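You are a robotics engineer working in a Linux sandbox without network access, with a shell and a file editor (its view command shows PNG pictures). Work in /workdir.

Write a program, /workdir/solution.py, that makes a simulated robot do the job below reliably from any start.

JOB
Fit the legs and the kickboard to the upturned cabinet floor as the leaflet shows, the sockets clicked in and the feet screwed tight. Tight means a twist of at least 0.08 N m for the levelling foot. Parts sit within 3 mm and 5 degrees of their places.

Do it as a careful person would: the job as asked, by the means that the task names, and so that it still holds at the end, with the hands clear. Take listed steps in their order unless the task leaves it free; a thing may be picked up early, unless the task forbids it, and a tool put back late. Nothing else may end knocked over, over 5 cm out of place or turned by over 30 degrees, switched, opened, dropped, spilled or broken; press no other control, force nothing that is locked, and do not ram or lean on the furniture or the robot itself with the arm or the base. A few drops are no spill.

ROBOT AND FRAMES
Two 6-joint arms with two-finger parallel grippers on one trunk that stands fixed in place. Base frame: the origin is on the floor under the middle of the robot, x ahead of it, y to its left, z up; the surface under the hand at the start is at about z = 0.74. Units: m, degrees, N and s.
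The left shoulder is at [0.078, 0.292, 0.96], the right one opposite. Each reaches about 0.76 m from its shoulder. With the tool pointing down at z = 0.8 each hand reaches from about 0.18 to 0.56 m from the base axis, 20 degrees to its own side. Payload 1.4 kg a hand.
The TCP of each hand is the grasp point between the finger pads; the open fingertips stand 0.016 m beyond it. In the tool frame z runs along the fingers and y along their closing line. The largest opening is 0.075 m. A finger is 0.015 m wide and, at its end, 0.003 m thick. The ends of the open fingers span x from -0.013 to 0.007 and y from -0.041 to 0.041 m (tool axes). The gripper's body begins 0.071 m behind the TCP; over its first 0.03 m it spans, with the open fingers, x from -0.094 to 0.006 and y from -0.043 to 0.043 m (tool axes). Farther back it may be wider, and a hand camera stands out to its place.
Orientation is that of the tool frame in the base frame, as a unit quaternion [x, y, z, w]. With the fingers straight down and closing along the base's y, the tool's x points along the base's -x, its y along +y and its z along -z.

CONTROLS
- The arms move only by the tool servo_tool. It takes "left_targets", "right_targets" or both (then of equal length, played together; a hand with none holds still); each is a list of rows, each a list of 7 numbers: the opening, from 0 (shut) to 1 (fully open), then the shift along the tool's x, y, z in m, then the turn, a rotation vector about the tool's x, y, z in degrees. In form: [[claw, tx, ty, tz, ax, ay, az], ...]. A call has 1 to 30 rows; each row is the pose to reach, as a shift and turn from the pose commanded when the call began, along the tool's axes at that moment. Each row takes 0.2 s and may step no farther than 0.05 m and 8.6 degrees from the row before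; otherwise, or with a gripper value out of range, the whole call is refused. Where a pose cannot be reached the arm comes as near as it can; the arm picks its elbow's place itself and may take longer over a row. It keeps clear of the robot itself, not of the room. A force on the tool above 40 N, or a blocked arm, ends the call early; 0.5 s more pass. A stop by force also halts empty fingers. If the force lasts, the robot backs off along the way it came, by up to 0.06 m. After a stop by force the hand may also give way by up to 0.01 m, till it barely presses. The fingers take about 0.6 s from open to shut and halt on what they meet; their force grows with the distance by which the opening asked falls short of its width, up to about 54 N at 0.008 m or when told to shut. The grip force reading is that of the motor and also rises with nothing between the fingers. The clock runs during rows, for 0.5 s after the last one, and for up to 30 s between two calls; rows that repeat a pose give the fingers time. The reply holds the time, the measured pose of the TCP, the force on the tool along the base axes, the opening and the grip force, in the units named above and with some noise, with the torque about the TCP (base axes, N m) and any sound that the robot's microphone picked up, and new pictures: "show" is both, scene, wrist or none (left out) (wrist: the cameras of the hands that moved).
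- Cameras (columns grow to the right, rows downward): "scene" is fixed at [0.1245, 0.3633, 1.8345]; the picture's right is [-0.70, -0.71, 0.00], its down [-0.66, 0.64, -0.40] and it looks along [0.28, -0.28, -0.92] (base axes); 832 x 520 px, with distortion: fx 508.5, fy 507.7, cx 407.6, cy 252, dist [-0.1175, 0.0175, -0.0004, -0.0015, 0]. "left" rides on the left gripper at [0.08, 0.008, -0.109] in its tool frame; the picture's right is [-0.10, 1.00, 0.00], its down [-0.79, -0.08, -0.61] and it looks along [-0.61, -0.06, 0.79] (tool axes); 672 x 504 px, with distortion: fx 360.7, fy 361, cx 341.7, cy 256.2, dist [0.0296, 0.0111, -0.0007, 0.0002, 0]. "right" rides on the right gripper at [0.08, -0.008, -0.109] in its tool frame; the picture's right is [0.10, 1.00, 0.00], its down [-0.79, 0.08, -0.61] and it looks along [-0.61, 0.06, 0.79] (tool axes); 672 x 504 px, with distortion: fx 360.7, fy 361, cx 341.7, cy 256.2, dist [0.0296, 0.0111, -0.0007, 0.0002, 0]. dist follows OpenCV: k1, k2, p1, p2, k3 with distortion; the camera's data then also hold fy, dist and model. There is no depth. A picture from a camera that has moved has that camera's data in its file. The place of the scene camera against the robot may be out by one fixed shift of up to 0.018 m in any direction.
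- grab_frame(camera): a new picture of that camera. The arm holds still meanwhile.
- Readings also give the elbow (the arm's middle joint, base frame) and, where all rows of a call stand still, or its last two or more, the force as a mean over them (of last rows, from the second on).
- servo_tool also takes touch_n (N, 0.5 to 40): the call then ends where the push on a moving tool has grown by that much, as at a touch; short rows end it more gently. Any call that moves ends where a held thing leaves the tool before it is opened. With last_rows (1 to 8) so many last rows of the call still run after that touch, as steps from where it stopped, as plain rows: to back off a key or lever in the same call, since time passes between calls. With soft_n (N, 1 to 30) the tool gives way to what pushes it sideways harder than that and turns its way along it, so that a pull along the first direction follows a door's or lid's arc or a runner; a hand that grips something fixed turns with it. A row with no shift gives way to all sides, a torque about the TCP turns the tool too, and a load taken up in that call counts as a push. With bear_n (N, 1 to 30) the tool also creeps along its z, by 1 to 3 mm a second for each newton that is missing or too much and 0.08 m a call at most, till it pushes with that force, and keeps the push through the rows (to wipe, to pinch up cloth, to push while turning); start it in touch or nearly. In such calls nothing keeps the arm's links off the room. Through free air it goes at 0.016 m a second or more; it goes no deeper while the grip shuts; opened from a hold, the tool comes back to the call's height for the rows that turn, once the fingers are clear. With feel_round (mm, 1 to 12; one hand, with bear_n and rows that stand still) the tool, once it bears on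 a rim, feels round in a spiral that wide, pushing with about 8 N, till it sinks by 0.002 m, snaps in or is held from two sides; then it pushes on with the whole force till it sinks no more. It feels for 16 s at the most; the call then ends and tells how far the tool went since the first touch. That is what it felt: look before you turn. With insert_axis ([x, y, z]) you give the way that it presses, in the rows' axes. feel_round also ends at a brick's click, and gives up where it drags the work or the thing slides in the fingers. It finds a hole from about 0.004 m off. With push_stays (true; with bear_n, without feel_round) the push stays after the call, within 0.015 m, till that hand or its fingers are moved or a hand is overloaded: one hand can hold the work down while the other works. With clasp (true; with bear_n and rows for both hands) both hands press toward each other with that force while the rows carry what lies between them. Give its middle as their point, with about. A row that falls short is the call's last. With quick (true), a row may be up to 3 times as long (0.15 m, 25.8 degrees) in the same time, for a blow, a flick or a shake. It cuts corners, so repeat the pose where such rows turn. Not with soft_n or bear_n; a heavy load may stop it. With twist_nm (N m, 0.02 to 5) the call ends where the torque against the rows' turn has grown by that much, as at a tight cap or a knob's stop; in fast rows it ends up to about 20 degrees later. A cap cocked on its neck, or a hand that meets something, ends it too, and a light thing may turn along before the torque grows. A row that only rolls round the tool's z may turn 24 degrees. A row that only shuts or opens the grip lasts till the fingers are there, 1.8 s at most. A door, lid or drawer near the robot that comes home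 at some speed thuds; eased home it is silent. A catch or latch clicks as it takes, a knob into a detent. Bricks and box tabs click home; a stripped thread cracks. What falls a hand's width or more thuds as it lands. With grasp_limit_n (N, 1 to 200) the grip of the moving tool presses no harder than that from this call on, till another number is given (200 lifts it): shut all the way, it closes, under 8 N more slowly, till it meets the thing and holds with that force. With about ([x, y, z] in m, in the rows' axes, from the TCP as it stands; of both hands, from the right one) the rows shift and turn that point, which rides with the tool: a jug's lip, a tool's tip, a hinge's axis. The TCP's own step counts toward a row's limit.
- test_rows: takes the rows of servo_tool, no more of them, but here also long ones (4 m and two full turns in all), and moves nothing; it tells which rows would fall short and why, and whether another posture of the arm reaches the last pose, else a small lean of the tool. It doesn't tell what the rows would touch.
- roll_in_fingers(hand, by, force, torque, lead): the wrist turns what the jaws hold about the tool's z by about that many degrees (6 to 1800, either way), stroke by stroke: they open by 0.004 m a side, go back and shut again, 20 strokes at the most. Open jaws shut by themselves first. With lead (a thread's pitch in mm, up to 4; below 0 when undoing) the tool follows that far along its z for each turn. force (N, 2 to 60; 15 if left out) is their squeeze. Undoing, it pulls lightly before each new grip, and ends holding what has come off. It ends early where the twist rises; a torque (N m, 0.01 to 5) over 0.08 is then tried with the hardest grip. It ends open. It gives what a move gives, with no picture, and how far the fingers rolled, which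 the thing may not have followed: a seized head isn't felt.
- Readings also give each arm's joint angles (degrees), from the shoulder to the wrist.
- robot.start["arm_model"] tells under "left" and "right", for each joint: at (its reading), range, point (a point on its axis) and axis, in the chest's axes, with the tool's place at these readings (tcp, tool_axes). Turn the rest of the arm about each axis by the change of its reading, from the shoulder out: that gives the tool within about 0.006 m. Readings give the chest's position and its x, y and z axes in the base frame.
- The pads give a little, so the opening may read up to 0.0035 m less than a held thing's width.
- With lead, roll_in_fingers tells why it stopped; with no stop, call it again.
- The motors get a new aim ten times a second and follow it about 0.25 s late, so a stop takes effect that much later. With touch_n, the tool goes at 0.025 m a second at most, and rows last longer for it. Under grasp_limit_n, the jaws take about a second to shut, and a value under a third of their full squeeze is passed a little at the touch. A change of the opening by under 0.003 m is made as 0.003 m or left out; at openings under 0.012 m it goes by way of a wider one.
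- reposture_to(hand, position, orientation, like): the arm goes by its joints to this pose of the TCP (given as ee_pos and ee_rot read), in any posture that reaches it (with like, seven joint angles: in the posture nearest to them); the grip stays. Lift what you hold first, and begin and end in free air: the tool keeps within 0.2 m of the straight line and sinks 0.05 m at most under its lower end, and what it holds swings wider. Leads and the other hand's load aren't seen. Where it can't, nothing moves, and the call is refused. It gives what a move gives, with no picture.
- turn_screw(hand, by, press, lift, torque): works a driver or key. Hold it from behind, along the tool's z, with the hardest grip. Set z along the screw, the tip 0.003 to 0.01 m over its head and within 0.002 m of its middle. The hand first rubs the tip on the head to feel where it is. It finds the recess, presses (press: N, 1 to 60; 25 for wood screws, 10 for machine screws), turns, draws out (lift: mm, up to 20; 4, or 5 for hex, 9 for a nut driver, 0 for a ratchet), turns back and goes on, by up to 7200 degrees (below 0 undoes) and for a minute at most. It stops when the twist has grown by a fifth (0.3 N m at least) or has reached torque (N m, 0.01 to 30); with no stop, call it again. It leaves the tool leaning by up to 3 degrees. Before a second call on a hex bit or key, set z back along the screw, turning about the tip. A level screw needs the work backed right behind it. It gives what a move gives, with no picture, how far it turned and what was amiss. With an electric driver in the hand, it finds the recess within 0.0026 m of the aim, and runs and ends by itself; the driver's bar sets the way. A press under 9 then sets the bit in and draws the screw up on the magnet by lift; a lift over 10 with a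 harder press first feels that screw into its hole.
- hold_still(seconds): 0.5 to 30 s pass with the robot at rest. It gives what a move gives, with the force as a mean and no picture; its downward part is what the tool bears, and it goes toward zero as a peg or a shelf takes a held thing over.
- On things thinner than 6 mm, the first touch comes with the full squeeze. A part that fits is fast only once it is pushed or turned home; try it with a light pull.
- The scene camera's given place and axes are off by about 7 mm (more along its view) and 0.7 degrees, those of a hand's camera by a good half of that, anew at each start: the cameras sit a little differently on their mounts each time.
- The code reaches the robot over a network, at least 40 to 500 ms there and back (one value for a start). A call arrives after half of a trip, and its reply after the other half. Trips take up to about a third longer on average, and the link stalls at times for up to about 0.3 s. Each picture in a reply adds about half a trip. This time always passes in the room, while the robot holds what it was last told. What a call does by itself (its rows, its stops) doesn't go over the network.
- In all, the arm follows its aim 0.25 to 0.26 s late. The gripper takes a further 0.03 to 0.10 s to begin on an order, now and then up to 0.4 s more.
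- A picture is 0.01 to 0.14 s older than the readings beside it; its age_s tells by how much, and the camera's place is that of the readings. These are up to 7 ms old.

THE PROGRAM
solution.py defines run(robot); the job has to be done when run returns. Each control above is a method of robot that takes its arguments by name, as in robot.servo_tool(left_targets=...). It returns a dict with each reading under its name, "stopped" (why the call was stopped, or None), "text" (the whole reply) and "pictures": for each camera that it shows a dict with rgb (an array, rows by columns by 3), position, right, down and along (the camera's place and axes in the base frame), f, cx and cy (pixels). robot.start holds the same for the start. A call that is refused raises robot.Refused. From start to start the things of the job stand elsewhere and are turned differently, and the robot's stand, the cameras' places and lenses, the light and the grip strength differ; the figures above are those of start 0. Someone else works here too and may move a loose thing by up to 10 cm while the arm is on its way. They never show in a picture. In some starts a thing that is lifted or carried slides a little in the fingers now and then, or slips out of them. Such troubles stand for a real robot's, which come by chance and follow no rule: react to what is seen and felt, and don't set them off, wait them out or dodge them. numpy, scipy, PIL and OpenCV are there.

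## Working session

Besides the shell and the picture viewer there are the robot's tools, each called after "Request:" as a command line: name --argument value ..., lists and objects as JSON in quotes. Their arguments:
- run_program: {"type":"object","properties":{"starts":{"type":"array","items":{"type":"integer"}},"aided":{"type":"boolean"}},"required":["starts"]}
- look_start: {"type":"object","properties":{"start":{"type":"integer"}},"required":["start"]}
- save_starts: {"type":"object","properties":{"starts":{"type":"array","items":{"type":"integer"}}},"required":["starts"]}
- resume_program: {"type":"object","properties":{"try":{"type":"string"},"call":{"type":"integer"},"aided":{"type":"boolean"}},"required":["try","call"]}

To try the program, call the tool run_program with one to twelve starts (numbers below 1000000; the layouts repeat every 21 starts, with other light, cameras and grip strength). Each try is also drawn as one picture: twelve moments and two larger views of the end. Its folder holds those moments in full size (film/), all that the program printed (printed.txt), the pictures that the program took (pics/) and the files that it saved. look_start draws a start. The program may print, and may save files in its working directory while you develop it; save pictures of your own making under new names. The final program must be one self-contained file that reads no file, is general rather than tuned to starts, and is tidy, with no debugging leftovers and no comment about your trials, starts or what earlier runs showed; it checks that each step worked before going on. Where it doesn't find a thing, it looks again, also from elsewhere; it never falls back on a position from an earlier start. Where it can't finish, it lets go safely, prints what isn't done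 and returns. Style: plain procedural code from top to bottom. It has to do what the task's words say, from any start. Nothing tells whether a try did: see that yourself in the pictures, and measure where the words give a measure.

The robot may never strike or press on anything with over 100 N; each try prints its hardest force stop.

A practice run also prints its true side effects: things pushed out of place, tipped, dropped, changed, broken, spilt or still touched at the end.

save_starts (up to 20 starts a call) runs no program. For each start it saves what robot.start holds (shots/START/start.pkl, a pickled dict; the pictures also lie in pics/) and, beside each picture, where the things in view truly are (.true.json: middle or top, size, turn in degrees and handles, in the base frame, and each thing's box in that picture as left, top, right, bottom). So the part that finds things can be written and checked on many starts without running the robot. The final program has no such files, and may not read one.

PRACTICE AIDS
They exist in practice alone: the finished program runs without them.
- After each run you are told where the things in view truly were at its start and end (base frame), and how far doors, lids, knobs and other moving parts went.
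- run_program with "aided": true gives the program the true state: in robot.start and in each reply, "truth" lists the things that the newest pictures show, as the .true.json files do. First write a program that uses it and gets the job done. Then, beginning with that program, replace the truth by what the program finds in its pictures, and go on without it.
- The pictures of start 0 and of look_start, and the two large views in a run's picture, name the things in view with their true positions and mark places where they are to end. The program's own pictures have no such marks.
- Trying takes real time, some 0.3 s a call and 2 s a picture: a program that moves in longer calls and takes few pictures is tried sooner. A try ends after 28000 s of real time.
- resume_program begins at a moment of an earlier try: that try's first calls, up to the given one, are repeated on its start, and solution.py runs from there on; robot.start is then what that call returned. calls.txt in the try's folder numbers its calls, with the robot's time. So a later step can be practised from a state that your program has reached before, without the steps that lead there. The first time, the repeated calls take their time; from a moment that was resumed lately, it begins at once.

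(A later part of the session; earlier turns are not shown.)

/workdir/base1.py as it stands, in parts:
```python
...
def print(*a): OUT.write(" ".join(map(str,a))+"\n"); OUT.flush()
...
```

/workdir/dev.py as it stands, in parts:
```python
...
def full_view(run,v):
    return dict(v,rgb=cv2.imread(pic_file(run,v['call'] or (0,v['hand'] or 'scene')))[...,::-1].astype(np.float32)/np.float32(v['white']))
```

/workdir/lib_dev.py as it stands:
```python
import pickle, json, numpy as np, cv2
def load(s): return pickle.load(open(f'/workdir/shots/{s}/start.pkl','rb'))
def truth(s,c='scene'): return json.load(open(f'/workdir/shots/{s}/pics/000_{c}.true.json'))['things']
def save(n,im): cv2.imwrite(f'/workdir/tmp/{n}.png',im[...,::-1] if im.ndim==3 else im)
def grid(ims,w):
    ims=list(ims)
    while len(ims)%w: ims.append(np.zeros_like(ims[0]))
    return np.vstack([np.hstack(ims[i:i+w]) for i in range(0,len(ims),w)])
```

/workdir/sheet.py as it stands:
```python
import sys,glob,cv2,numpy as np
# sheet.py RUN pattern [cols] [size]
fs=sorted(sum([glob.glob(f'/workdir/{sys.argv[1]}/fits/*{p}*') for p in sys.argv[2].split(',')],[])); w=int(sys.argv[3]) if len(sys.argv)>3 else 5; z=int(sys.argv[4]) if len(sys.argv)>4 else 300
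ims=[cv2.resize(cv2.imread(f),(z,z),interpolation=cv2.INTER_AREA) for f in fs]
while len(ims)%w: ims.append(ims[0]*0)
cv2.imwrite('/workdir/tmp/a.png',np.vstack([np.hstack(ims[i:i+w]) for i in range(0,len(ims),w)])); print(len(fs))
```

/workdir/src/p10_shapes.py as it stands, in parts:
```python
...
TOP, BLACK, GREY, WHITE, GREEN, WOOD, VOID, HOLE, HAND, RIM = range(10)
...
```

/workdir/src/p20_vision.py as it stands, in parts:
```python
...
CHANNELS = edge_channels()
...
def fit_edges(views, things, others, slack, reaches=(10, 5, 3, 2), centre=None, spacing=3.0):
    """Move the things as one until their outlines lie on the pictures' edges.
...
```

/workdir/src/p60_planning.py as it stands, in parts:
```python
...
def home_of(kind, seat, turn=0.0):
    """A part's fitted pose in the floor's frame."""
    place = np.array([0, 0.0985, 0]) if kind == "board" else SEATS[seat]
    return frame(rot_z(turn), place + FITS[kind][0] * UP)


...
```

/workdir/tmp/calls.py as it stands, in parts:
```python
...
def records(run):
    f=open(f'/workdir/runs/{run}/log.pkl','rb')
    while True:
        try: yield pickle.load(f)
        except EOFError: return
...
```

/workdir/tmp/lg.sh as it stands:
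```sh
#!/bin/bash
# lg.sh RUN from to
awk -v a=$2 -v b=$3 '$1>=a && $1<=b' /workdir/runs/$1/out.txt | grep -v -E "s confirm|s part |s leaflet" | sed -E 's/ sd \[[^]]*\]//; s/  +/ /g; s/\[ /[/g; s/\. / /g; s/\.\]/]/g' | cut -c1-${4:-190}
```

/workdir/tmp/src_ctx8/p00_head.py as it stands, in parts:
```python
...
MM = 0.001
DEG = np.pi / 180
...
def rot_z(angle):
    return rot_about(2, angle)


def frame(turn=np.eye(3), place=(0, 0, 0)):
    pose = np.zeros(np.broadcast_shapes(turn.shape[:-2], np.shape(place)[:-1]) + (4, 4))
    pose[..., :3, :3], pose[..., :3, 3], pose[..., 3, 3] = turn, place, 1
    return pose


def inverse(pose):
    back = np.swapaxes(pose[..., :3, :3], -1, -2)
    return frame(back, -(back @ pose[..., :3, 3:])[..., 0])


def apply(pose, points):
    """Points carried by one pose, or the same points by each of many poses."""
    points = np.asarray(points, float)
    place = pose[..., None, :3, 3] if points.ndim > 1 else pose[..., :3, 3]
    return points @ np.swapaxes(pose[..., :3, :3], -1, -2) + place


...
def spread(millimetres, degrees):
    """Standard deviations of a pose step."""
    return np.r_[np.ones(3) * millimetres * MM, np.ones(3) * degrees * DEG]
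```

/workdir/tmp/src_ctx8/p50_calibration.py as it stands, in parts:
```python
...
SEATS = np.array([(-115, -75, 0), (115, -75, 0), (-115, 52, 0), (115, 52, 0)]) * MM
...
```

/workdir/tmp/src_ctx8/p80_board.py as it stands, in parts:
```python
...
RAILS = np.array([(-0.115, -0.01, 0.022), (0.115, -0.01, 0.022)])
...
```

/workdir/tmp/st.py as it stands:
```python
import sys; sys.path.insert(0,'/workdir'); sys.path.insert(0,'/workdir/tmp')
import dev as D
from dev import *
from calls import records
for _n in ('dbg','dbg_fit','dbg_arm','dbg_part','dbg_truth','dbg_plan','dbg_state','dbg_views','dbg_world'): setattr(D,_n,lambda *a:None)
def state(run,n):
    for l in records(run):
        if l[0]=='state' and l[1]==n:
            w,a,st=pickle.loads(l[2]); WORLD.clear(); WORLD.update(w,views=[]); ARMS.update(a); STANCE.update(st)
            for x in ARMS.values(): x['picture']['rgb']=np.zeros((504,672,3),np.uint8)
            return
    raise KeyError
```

```bash
cd /workdir && bash tmp/lg.sh 032_start9 612 637 200 | grep -E "fit " | cut -c1-130; python3 sheet.py runs/032_start9 0614_*board,0616_*board,0618_*board,0635_*board 2; ls runs/032_start9/fits | grep -E "^06(14|16|18|35)"
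```

```text
612 1985s fit m board 0.70 109 d [0.3 -0.2 -0.8 -0.1 0.2 0 ] at [479.7 190.6 774.5] -88.1 0.5
612 1985s fit floor holes 0.78 118 d [0.2 -0.3 -1.7 -0.3 0.2 0 ] at [430.8 304.2 754.3] -88.5 0.3
614 1988s fit m board 0.67 113 d [0.2 0 -0.7 -0.5 0.3 -0.2] at [479.6 188.8 768.8] -88.2 0.9
614 1988s fit m board 0.67 113 d [0.2 0 -0.7 -4.5 0.1 -0.2] at [479.6 188.8 768.8] -88.2 0.9
614 1988s fit m board 0.67 113 d [0.2 0 -0.7 3.5 0.4 -0.3] at [479.6 188.8 768.8] -88.2 0.9
614 1988s fit m board 0.50 74 d [-5.5 -0.7 -0.8 -7.7 -1 -2 ] at [473.9 188.1 768.7] -90.1 0.6
614 1988s fit m board 0.67 113 d [0.2 0 -0.7 7.5 0.5 -0.3] at [479.6 188.8 768.8] -88.3 0.9
614 1988s fit floor holes 0.70 95 d [0.5 -0.2 -1.7 -0.2 0.1 -0.1] at [431.3 304.1 754.3] -88.5 0.3
616 1992s fit m board 0.46 70 d [-5.2 1.3 -2.9 -0.1 4.7 -0.8] at [474.2 190.4 761.4] -89.3 5.0
616 1992s fit m board 0.53 76 d [-6.9 -0.6 -1.9 -3.3 5 1.8] at [472.6 188.5 762.4] -86.9 5.5
616 1992s fit m board 0.48 73 d [-5.2 1.3 -2.9 3.8 4.9 -1.1] at [474.2 190.4 761.4] -89.4 5.1
616 1992s fit m board 0.55 80 d [-6.9 -0.7 -1.9 -7.3 4.8 2.1] at [472.5 188.5 762.4] -86.8 5.4
616 1992s fit m board 0.48 70 d [-5.5 1.2 -2.7 7.8 5.4 -1 ] at [473.9 190.3 761.5] -89.1 5.6
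616 1992s fit floor holes 0.77 92 d [-1.1 -0.6 -1.3 -0.2 0.1 0.7] at [430.1 303.5 754.7] -87.9 0.2
618 1995s fit m board 0.75 85 d [6.5 0.9 -0.3 -0.6 -4.7 -1.6] at [484.9 192.5 755.1] -89.1 4.0
618 1995s fit floor holes 0.77 95 d [0.6 -0.4 -1.5 -0.2 0.1 -0 ] at [430.7 303.1 754.5] -87.9 0.2
620 1998s fit m board 0.71 82 d [0 -0.5 -0.4 -0.5 0 -0.2] at [485.4 190.4 754.4] -88.4 1.0
620 1998s fit floor holes 0.70 93 d [0.3 -0.2 -1.6 -0.1 0.1 0.1] at [431.1 302.9 754.4] -87.8 0.2
622 2005s fit m board 0.71 140 d [1 -0.2 -3.2 0.3 -0.2 0.4] at [481.4 188.1 779.5] -87.7 0.8
622 2005s fit floor holes 0.69 106 d [0.4 0.9 -1.6 -0.3 0.2 -0.7] at [431.5 303.8 754.4] -88.5 0.4
625 2010s fit m board 0.73 146 d [-0.3 1.7 0.8 -0.4 0.4 -0.1] at [482.9 189.8 787 ] -88.7 0.7
625 2010s fit floor holes 0.69 109 d [0.3 0.1 -1.5 -0.3 0.2 -0.1] at [431.7 303.8 754.5] -88.6 0.4
627 2013s fit m board 0.69 125 d [-0.2 -1.1 -1.9 -0.5 0.8 -0.3] at [478.8 190.4 771.8] -88.4 1.6
627 2013s fit floor holes 0.77 89 d [-0.3 -0.2 -1.3 -0.2 0.1 0.2] at [431.4 303.6 754.7] -88.5 0.2
629 2017s fit m board 0.72 119 d [1.7 0.4 -1.8 -0.1 -0.5 0.1] at [480.1 188.8 769.5] -88.3 0.5
629 2017s fit floor holes 0.78 92 d [-0.4 -0.8 -1.2 -0.2 0.1 0.4] at [431 302.8 754.8] -88.1 0.2
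631 2020s fit m board 0.69 115 d [0.3 -0.2 -0.4 -0.2 -0.1 0 ] at [480.1 188.8 769.8] -88.2 0.4
631 2020s fit floor holes 0.76 88 d [-0.2 -0.1 -1.2 -0.2 0.1 0.1] at [430.8 302.7 754.8] -88.0 0.2
633 2023s fit m board 0.69 112 d [-0.7 1 0.2 -0.1 0.2 0 ] at [480.3 188.8 767.8] -88.2 0.3
633 2023s fit floor holes 0.71 84 d [0.1 0 -1.2 -0.3 0.1 -0 ] at [430.9 302.7 754.8] -88.0 0.3
635 2027s fit m board 0.48 70 d [-8.1 -0.7 -0.7 -1.1 5 -1.4] at [472.8 189.6 762.3] -89.5 5.1
635 2027s fit m board 0.48 69 d [-7.3 -1 -1.4 -4.5 6 0.1] at [473.6 189.3 761.7] -88.2 6.1
635 2027s fit m board 0.54 77 d [-8.2 -0.7 -0.7 2.7 5.2 -1.8] at [472.8 189.6 762.3] -89.8 5.2
635 2027s fit m board 0.49 71 d [-8 -0.7 -0.7 -9.1 4.9 -1 ] at [472.9 189.5 762.3] -89.5 5.1
635 2027s fit m board 0.51 74 d [-8.1 -0.7 -0.7 6.8 5.3 -1.8] at [472.8 189.5 762.3] -89.6 5.2
635 2027s fit floor holes 0.67 86 d [-1.9 -1.3 -4 -0.1 0 1.2] at [429 301.4 752 ] -86.8 0.1
637 2032s fit m board 0.48 69 d [3.4 -0.2 -0.4 2.1 -0.6 1.7] at [481 188.6 757.6] -87.0 2.1
637 2032s fit m board 0.47 69 d [3.3 -0.2 -0.5 -1.9 -0.7 1.7] at [480.9 188.6 757.6] -86.9 2.1
637 2032s fit m board 0.47 68 d [3.5 -0.2 -0.4 6.1 -0.5 1.6] at [481.1 188.6 757.7] -87.0 2.1
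637 2032s fit m board 0.48 69 d [3.3 -0.2 -0.5 -5.9 -0.8 1.8] at [480.9 188.6 757.6] -86.9 2.2
637 2032s fit m board 0.52 78 d [-4.6 0.4 3.8 4.8 -0.6 -4.3] at [473 189.2 761.9] -92.9 3.2
637 2032s fit floor holes 0.68 90 d [0.4 -0.4 -4.9 -0.2 -0 0.1] at [429.4 301.1 751.1] -86.7 0.2
16
0614_222_m_board.jpg
0614_223_m_board.jpg
0614_224_m_board.jpg
0614_225_m_board.jpg
0614_226_m_board.jpg
0614_227_floor_holes.jpg
0616_228_m_board.jpg
0616_229_m_board.jpg
0616_230_m_board.jpg
0616_231_m_board.jpg
0616_232_m_board.jpg
0616_233_floor_holes.jpg
0618_234_m_board.jpg
0618_235_floor_holes.jpg
0635_250_m_board.jpg
0635_251_m_board.jpg
0635_252_m_board.jpg
0635_253_m_board.jpg
0635_254_m_board.jpg
0635_255_floor_holes.jpg
```

```bash
cd /workdir && cat src/p20_vision.py
```

```text
# ---------------------------------------------------------------- edge fitting

# Nominal colours, as parts of the floor's white; a pair of them gives the channel of an edge.
COLOURS = np.array([[0.78, 0.67, 0.48], [0.18, 0.18, 0.19], [0.5, 0.52, 0.55], [1.0, 1.0, 1.0],
                    [0.52, 0.64, 0.54], [0.85, 0.62, 0.42], [0.03, 0.03, 0.03], [0.3, 0.26, 0.2],
                    [0.2, 0.2, 0.2], [0.6, 0.5, 0.35]])


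def edge_channels():
    """Per pair (inside, outside) the mix of colours that rises outward, or zeros."""
    table = np.zeros((len(COLOURS), len(COLOURS), 3))
    for a, b in ((BLACK, TOP), (BLACK, WHITE), (BLACK, GREEN), (BLACK, WOOD), (BLACK, GREY),
                 (BLACK, RIM), (GREY, WHITE), (GREEN, WHITE), (VOID, BLACK), (HOLE, WHITE),
                 (HOLE, WOOD), (TOP, WHITE), (RIM, WHITE), (WOOD, WHITE), (HAND, WHITE),
                 (HAND, TOP), (HAND, GREEN), (HAND, WOOD), (HAND, RIM)):
        table[a, b] = unit(COLOURS[b] - COLOURS[a])
    for a in (GREY, GREEN):
        for b in (TOP, WOOD, RIM):
            table[a, b] = (1.6, 0.0, -1.5) if a == GREY else (2.0, -1.7, 0.0)
    table[GREY, GREEN] = (-1.0, 2.0, -1.0)
    return table - table.transpose(1, 0, 2)


CHANNELS = edge_channels()


def make_view(picture, pose, white):
    return {"rgb": picture["rgb"].astype(np.float32) / np.float32(white), "pose": pose,
            "f": np.array([picture["f"], picture.get("fy", picture["f"])]),
            "centre": np.array([picture["cx"], picture["cy"]]),
            "dist": np.array(picture.get("dist", np.zeros(5)), float), "own": []}


def to_pixels(view, xy):
    k1, k2, p1, p2, k3 = view["dist"]
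    x, y = xy[..., 0], xy[..., 1]
    r = np.minimum(x * x + y * y, 2.0)
    gain = 1 + r * (k1 + r * (k2 + r * k3))
    bent = np.stack([x * gain + 2 * p1 * x * y + p2 * (r + 2 * x * x),
                     y * gain + 2 * p2 * x * y + p1 * (r + 2 * y * y)], -1)
    return bent * view["f"] + view["centre"]


def project(view, points):
    local = apply(inverse(view["pose"]), points)
    return to_pixels(view, local[..., :2] / np.maximum(local[..., 2:], 1e-3))


def to_rays(view, pixels):
    lens = np.array([[view["f"][0], 0, view["centre"][0]], [0, view["f"][1], view["centre"][1]],
                     [0, 0, 1]])
    xy = cv2.undistortPoints(np.array(pixels, float).reshape(-1, 1, 2), lens, view["dist"])[:, 0]
    return np.c_[xy, np.ones(len(xy))] @ view["pose"][:3, :3].T


def on_level(view, pixels, height):
    rays = to_rays(view, pixels)
    eye = view["pose"][:3, 3]
    return eye + rays * (height - eye[2]) / np.minimum(rays[:, 2:], -1e-3)


def inside_picture(view, pixels, margin):
    rows, columns = view["rgb"].shape[:2]
    return ((pixels > margin) & (pixels < np.array([columns, rows]) - 1 - margin)).all(-1)


def cast(view, things, xy):
    """Material, depth and index of the thing that each ray meets first."""
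    rays = np.c_[xy, np.ones(len(xy))]
    depth = np.full(len(rays), np.inf)
    material = np.full(len(rays), TOP)
    owner = np.full(len(rays), -1)
    ways = unit(rays)
    for index, thing in enumerate(things):
        pose = inverse(view["pose"]) @ thing["pose"]
        for piece in SHAPES[thing["kind"]]:
            middle = apply(pose, piece["middle"])
            along = ways @ middle
            near = np.nonzero((middle @ middle - along ** 2 < piece["radius"] ** 2)
                              & (along > -piece["radius"]))[0]
            if not len(near):
                continue
            normals = piece["planes"][:, :3] @ pose[:3, :3].T
            slope = rays[near] @ normals.T
            slope[np.abs(slope) < 1e-12] = 1e-12
            reach = (normals @ pose[:3, 3] - piece["planes"][:, 3]) / slope
            enter = np.where(slope < 0, reach, -np.inf).max(1)
            leave = np.where(slope > 0, reach, np.inf).min(1)
            enter -= 0.004 * (piece["material"] == VOID) * (enter < leave)
            hit = (enter < leave) & (enter > 0) & (enter < depth[near])
            depth[near[hit]], material[near[hit]] = enter[hit], piece["material"]
            owner[near[hit]] = index
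    return material, depth, owner


def outline(view, things, spacing):
    """Points on the outlines of the things' pieces (camera frame), and outward normals."""
    points, normals = [np.zeros((0, 3))], [np.zeros((0, 2))]
    for thing in things:
        pose = inverse(view["pose"]) @ thing["pose"]
        eye = inverse(pose)[:3, 3]
        for piece in SHAPES[thing["kind"]]:
            if not piece["traced"]:
                continue
            facing = piece["faces"][:, :3] @ eye + piece["faces"][:, 3] > 0
            rim = facing[piece["between"][:, 0]] != facing[piece["between"][:, 1]]
            ends = apply(pose, piece["edges"][rim])
            ends = ends[ends[:, :, 2].max(1) > 0.03]
            if not len(ends):
                continue
            length = np.linalg.norm(ends[:, 1] - ends[:, 0], axis=1)
            total = np.r_[0, np.cumsum(length)]
            middle = apply(pose, piece["middle"])
            gap = spacing * np.linalg.norm(middle) / view["f"][0] * piece["sparse"]
            marks = np.arange(gap / 2, total[-1], gap)
            which = np.searchsorted(total, marks) - 1
            way = ends[which, 1] - ends[which, 0]
            spot = ends[which, 0] + way * ((marks - total[which]) / length[which])[:, None]
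            plane = np.cross(spot, way)
            plane *= -np.sign(plane @ middle)[:, None]
            ahead = spot[:, 2] > 0.03
            points.append(spot[ahead])
            normals.append(unit(plane[ahead, :2]))
    return np.vstack(points), np.vstack(normals)


def visible_edges(view, things, others, reach, spacing=3.0):
    """Outline points that show a colour step: base frame place, normal and channel of each."""
    points, normals = outline(view, things, spacing)
    xy = points[:, :2] / points[:, 2:]
    keep = (np.abs(xy) < 1.3).all(1) & inside_picture(view, to_pixels(view, xy), reach + 3)
    points, normals, xy = points[keep], normals[keep], xy[keep]
    scene = things + others + view["own"]
    offsets = np.array([-1.0, 1.5, 3.0, -3.0 - reach, 3.0 + reach]) / view["f"][0]
    probes = (xy[None] + offsets[:, None, None] * normals[None]).reshape(-1, 2)
    material, depth, owner = (a.reshape(5, -1) for a in cast(view, scene, probes))
    channel = CHANNELS[material[0], material[1]]
    keep = (owner[0] >= 0) & (owner[0] < len(things)) & channel.any(1)
    keep &= (material[1] == material[2]) & (depth[0] > points[:, 2] - 0.02)
    keep &= (depth[1] > points[:, 2] - 0.004) | (owner[1] == owner[0])
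    keep &= ~((material == HAND) & (material[0] != HAND)).any(0)
    return apply(view["pose"], points[keep]), normals[keep], channel[keep]


def find_steps(view, points, normals, channel, reach):
    """How far along its normal each edge lies in the picture (pixels), and its strength."""
    ticks = np.arange(-reach - 3, reach + 3.01, 0.5)
    across = normals[:, ::-1] * (1, -1)
    line = project(view, points)[:, None] + ticks[None, :, None] * normals[:, None]
    profile = 0
    for side in (-1.0, 0.0, 1.0):
        spots = (line + side * across[:, None]).astype(np.float32)
        profile = profile + cv2.remap(view["rgb"], spots[..., 0], spots[..., 1], cv2.INTER_LINEAR,
                                      borderMode=cv2.BORDER_REPLICATE) / 3
    slope = ndimage.gaussian_filter1d((profile * channel[:, None]).sum(2), 1.6, order=1) * 2
    peak = (slope[:, 6:-6] >= slope[:, 5:-7]) & (slope[:, 6:-6] > slope[:, 7:-5])
    score = slope[:, 6:-6] * peak * np.exp(-0.5 * (ticks[6:-6] / reach) ** 2)
    best = score.argmax(1) + 6
    rows = np.arange(len(best))
    before, at, after = slope[rows, best - 1], slope[rows, best], slope[rows, best + 1]
    fine = np.clip((after - before) / np.maximum(2 * (2 * at - before - after), 1e-9), -1, 1)
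    return ticks[best] + 0.5 * fine, np.where(score.max(1) > 0, at, 0.0)


def edge_rows(view, points, normals, origin):
    """Pixels along each normal per shift and turn of the points about the origin."""
    local = apply(inverse(view["pose"]), points)
    xy = local[:, :2] / local[:, 2:]
    pull = np.c_[normals, -(normals * xy).sum(1)] * view["f"][0] / local[:, 2:]
    pull = pull @ view["pose"][:3, :3].T
    return np.c_[pull, np.cross(points - origin, pull)]


def fit_edges(views, things, others, slack, reaches=(10, 5, 3, 2), centre=None, spacing=3.0):
    """Move the things as one until their outlines lie on the pictures' edges.

    slack gives the deviations allowed from centre (left out: the first thing's pose). The result
    holds the first thing's pose, the information on it, the number of edges that should show, and
    the share and count of them that agree.
    """
    pose = things[0]["pose"]
    centre = pose if centre is None else centre
    prior = np.diag(1 / np.asarray(slack) ** 2)
    result = {"pose": pose, "info": np.zeros((6, 6)), "share": 0.0, "count": 0, "edges": 0}
    for reach in reaches:
        change = pose @ inverse(things[0]["pose"])
        placed = [{"kind": t["kind"], "pose": change @ t["pose"]} for t in things]
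        terms = []
        for view in views:
            points, normals, channel = visible_edges(view, placed, others, reach, spacing)
            if len(points):
                miss, strength = find_steps(view, points, normals, channel, reach)
                terms.append(np.c_[edge_rows(view, points, normals, pose[:3, 3]), miss,
                                   np.clip(strength / 0.012 - 0.3, 0, 1)])
        if sum(map(len, terms)) < 8:
            continue
        terms = np.vstack(terms)
        rows, miss, clear = terms[:, :6], terms[:, 6], terms[:, 7]
        back, step = step_between(pose, centre), np.zeros(6)
        for width in np.geomspace(reach, max(0.12 * reach, 0.35), 6):
            weight = clear / (1 + ((miss - rows @ step) / width) ** 2) ** 2
            info = (rows.T * weight) @ rows / max(0.7, 0.15 * reach) ** 2
            pull = rows.T @ (weight * miss) / max(0.7, 0.15 * reach) ** 2
            step = np.linalg.solve(info + prior, pull + prior @ back)
        pose = moved(pose, step)
        agree = (np.abs(miss - rows @ step) < 0.9) & (clear > 0.3)
        result = {"pose": pose, "info": info, "share": agree.mean(), "count": int(agree.sum()),
                  "edges": len(agree)}
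    return result
```

```bash
cd /workdir && python3 sheet.py runs/032_start9 0614_222,0616_229,0618_234,0635_252 2
```

```text
4
```

View /workdir/tmp/a.png

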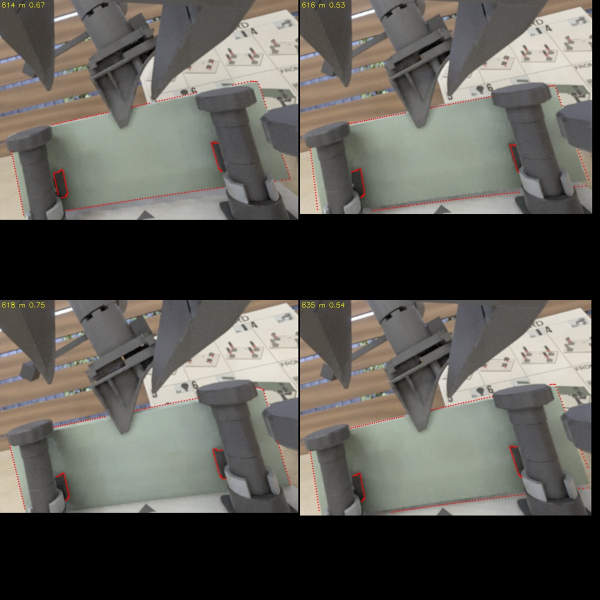

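```bash
cd /workdir && cat det.py; sed -n 20,60p dev.py; cat tmp/calls.py | head -20
```

```text
from dev import *
class R: pass
def get(run,n=-1):
    run='runs/'+run; L=readlog(run); w,a,s=pickle.loads([l for l in L if l[0]=='state'][-1][2]); WORLD.clear(); WORLD.update(w); ARMS.update(a); STANCE.update(s)
    for x in ARMS.values(): x['picture']['rgb']=np.zeros((504,672,3),np.uint8)
    return [full_view(run,v) for v in [l for l in L if l[0]=='views'][n][2]]
def show(v): return np.ascontiguousarray((255*np.clip(v['rgb']*.85,0,1)**.7).astype(np.uint8)[::-1,::-1])
        try: out.append(pickle.load(f))
        except EOFError: return out
_PM={}
def pic_file(run,call):
    import glob
    if run not in _PM:
        m={}
        for c in ('left','right','scene'):
            fs=sorted(glob.glob(f'/workdir/{run}/pics/*_{c}.png'),key=lambda f:int(f.split('/')[-1].split('_')[0]))
            ns=[0]+[l[1] for l in readlog(run) if l[0]=='call' and c in l[4].get('pictures',{})]
            m.update({(n,c):f for n,f in zip(ns,fs)})
        _PM[run]=m
    return _PM[run][call]
def full_view(run,v):
    return dict(v,rgb=cv2.imread(pic_file(run,v['call'] or (0,v['hand'] or 'scene')))[...,::-1].astype(np.float32)/np.float32(v['white']))
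import sys,pickle,numpy as np
np.set_printoptions(suppress=True,linewidth=250,precision=3)
def records(run):
    f=open(f'/workdir/runs/{run}/log.pkl','rb')
    while True:
        try: yield pickle.load(f)
        except EOFError: return
if __name__=='__main__':
    a,b=int(sys.argv[2]),int(sys.argv[3])
    for l in records(sys.argv[1]):
        if l[0]=='call' and a<=l[1]<=b:
            k,r=l[3],l[4]; h='left' if 'left_targets' in k else 'right'
            print(l[1],l[2],h,len(k.get(h+'_targets',[])),{x:y for x,y in k.items() if 'targets' not in x},r.get('clock'),r.get(h+'_ee_pos'),r.get(h+'_joint angles'),r.get(h+'_wrist_force'),r.get(h+'_opening'),r.get(h+'_grasp_force'))
            if len(sys.argv)>4:
                for t in r.get('truth',[]):
                    if sys.argv[4] in t['name']: print('     ',t['centre'],t['foot_top_z'],t['yaw'],t['tilt'])
```

```bash
cd /workdir && export OMP_NUM_THREADS=1 OPENBLAS_NUM_THREADS=1; nproc; cat > tmp/b5.py <<'E'
from st import *
import sys
# board fits: for each watch call, fit from the truth pose with variants of the channel
runs=sys.argv[1:]
CH0=CHANNELS.copy()
for run in runs:
    L=list(records(run)); calls={l[1]:l for l in L if l[0]=='call'}
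    done=set()
    bf=[l for l in L if l[0]=='fit' and l[4][0]['kind']=='board']
    ff={l[1]:l for l in L if l[0]=='fit' and l[2]=='floor'}
    for l in bf:
        n=l[1]
        if n in done or n not in ff: continue
        done.add(n)
        v=full_view('runs/'+run,l[3][0]); floor=ff[n][6]['pose']@frame(place=-SEATS[2])
        tr=calls[n][4].get('truth',[])
        tb=[t for t in tr if 'kick' in t['name']]; tf=[t for t in tr if t['name']=='cabinet floor']
        s=''
        if tb and tf:
            F=frame(rot_z(tf[0]['yaw']*DEG),[*tf[0]['centre'][:2],.756]); c=apply(inverse(F),np.array([*tb[0]['centre'][:2],tb[0]['foot_top_z'][0]]))
            s='T %5.1f %5.1f %5.1f t%d'%(c[0]/MM,c[1]/MM-94,c[2]/MM,tb[0]['tilt'])
        out=[]
        for name,ch in (('old',None),('chroma',(1.6,-2.6,1.0))):
            CHANNELS[:]=CH0
            if ch: CHANNELS[GREEN,WHITE]=ch; CHANNELS[WHITE,GREEN]=-np.array(ch)
            for reaches,sl in (((22,11,5,3,2),spread(10,4)),((6,4,3,2),spread(3,1))):
                f=fit_edges([v],l[4],l[5],sl,reaches)
                m=apply(inverse(floor)@f['pose'],RAILS)-apply(home_of('board',0),RAILS)
                out.append('%.2f %4.1f %5.1f %5.1f %5.1f %5.1f'%(f['share'],m[:,0].mean()/MM,*(m[:,1]/MM),*(m[:,2]/MM)))
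        print(run[4:],n,s,'|',' | '.join(out))
E
cd tmp; python3 b5.py 032_start9 | cut -c8-200 | head -24
```

```text
1
605 T   3.0  16.0  32.0 t2 | 0.82  4.4  13.5  15.5  33.8  33.6 | 0.83  4.3  13.7  15.5  33.7  33.6 | 0.86  4.2  13.5  14.7  33.7  34.0 | 0.87  4.2  13.9  14.8  33.5  33.9
608 T  -2.0   6.0  30.0 t0 | 0.78 -0.8   6.2   5.0  30.6  30.8 | 0.77 -0.7   6.1   5.1  30.6  30.8 | 0.87 -0.7   6.1   5.2  30.5  30.7 | 0.86 -0.7   6.1   5.2  30.5  30.7
610 T  -1.0  -0.0  22.0 t1 | 0.69 -0.4  -1.6   0.3  22.6  21.1 | 0.68 -0.4  -1.6   0.1  22.6  21.2 | 0.79 -0.4  -1.6   0.5  22.6  21.0 | 0.79 -0.4  -1.6   0.4  22.6  21.0
612 T  -1.0  -0.0  19.0 t1 | 0.70  0.1  -1.4   0.3  20.5  19.3 | 0.70  0.1  -1.4   0.4  20.5  19.2 | 0.86  0.1  -1.5   0.2  20.5  19.3 | 0.83  0.1  -1.4   0.3  20.5  19.3
614 T   0.0  -1.0  13.0 t1 | 0.67  1.4  -1.5  -0.3  13.3  15.0 | 0.67  1.4  -1.6  -0.3  13.3  15.0 | 0.82  1.5  -1.5   0.1  13.3  14.9 | 0.82  1.5  -1.6   0.1  13.3  14.9
616 T   0.0  -1.0   8.0 t0 | 0.46 -0.5  -1.8  -7.6   7.5   7.0 | 0.66  0.4   0.1  -2.0   8.3   8.4 | 0.87  0.4   0.2  -1.7   8.4   8.4 | 0.87  0.4   0.2  -1.7   8.4   8.5
618 T  -3.0  -0.0  -1.0 t4 | 0.75 -2.8   4.4  -0.3  -0.4  -0.4 | 0.68 -2.4   1.2  -0.7  -1.4  -0.5 | 0.79 -2.5   4.4   0.0  -1.9  -0.4 | 0.65 -2.5   1.6  -1.1  -1.6  -0.6
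620 T  -1.0   3.0   0.0 t1 | 0.71 -0.6   4.1   2.0  -0.9   0.0 | 0.70 -0.6   4.1   2.1  -0.8  -0.0 | 0.78 -0.6   4.0   2.0  -1.1  -0.2 | 0.77 -0.6   4.1   2.1  -1.1  -0.2
622 T   1.0  -0.0  24.0 t1 | 0.71  2.5  -1.2   2.2  26.3  23.1 | 0.73  2.4  -1.1   1.7  26.3  23.3 | 0.83  2.3  -1.1   1.5  26.2  23.5 | 0.83  2.3  -1.1   1.5  26.2  23.5
625 T  -1.0   2.0  32.0 t1 | 0.73  0.4   2.2   1.9  32.6  31.6 | 0.73  0.4   2.2   1.9  32.6  31.6 | 0.81  0.4   2.2   2.0  32.6  31.7 | 0.82  0.4   2.2   2.1  32.6  31.6
627 T  -1.0  -0.0  17.0 t1 | 0.69 -0.5  -1.7  -1.5  17.2  16.8 | 0.70 -0.5  -1.6  -1.3  17.2  16.7 | 0.85 -0.3  -1.1  -0.3  17.3  16.7 | 0.84 -0.3  -1.1  -0.3  17.3  16.7
629 T   0.0  -1.0  14.0 t0 | 0.72  0.6  -0.8  -1.6  14.2  14.6 | 0.74  0.6  -0.9  -1.7  14.2  14.6 | 0.83  0.6  -0.6  -1.4  14.5  14.7 | 0.81  0.6  -0.6  -1.5  14.5  14.8
631 T   0.0  -1.0  15.0 t0 | 0.69  0.6  -0.7  -1.8  14.6  14.8 | 0.69  0.6  -0.7  -1.8  14.6  14.8 | 0.83  0.6  -0.4  -1.5  14.8  15.1 | 0.83  0.6  -0.5  -1.5  14.8  15.1
633 T   0.0  -1.0  13.0 t0 | 0.69  0.6  -0.7  -1.5  12.7  12.6 | 0.69  0.6  -0.7  -1.5  12.7  12.6 | 0.88  0.6  -0.5  -1.3  12.9  12.7 | 0.88  0.6  -0.5  -1.3  12.9  12.7
635 T  -1.0  -1.0   7.0 t0 | 0.48 -1.5  -1.7 -12.5   9.5  12.4 | 0.65 -0.1   1.3  -4.3   9.8  10.1 | 0.86 -0.0   1.5  -4.1   9.7  10.2 | 0.86 -0.0   1.5  -4.1   9.8  10.2
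637 T   2.0  -1.0  -1.0 t4 | 0.48  1.2  -0.7  -2.0  10.8   1.3 | 0.46  1.0  -0.2  -2.3  10.6   1.5 | 0.48  1.2  -0.7  -1.9  10.7   1.6 | 0.45  1.1  -0.5  -2.4  10.5   2.5
639 T   2.0  -1.0  12.0 t5 | 0.81  0.6  -1.9   6.1  30.6  15.6 | 0.26 -2.9  -1.1 -12.5  38.0  32.3 | 0.81  0.5  -1.8   5.8  30.6  15.7 | 0.25 -2.5  -1.0 -10.2  37.6  34.0
642 T  -2.0   4.0  34.0 t0 | 0.71 -0.5   1.5   6.5  34.8  33.5 | 0.73 -0.6   1.6   6.2  34.9  33.6 | 0.83 -0.9   1.8   5.7  34.6  33.9 | 0.84 -0.9   1.9   5.6  34.5  33.9
645 T  -1.0   5.0  31.0 t1 | 0.79  0.2   4.7   3.9  31.7  32.3 | 0.79  0.2   4.7   3.9  31.7  32.3 | 0.85  0.1   4.7   3.6  31.7  32.5 | 0.85  0.1   4.7   3.6  31.7  32.5
647 T  -2.0  -1.0  18.0 t1 | 0.68 -1.2  -1.4  -1.1  17.9  16.3 | 0.67 -1.2  -1.4  -1.1  17.9  16.3 | 0.84 -1.1  -0.7  -0.4  18.1  17.7 | 0.84 -1.1  -0.7  -0.4  18.1  17.7
649 T  -1.0  -1.0  13.0 t0 | 0.68 -0.2  -0.5  -1.4  13.2  13.6 | 0.68 -0.1  -0.6  -1.4  13.3  13.6 | 0.81 -0.1  -0.4  -1.2  13.4  13.8 | 0.81 -0.1  -0.5  -1.2  13.5  13.8
651 T  -1.0  -1.0  14.0 t0 | 0.76  0.0  -0.6  -1.4  13.5  14.0 | 0.76  0.0  -0.6  -1.4  13.5  14.0 | 0.92  0.1  -0.5  -1.1  13.7  13.9 | 0.92  0.1  -0.5  -1.1  13.7  13.9
653 T  -1.0  -1.0  10.0 t0 | 0.47  0.5  -5.8  -8.3  13.3  10.6 | 0.68 -0.7   1.4  -3.9  12.2  12.3 | 0.83 -0.7   1.4  -3.9  12.2  12.5 | 0.83 -0.7   1.4  -3.9  12.2  12.5
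655 T  -3.0  -2.0  -1.0 t5 | 0.48 -3.2  -1.1  -1.4   6.8  -1.2 | 0.47 -3.2  -1.8  -1.6   7.1  -1.3 | 0.48 -3.2  -1.5  -1.6   6.9  -1.3 | 0.43 -3.2  -1.5  -1.7   6.9  -1.3
```

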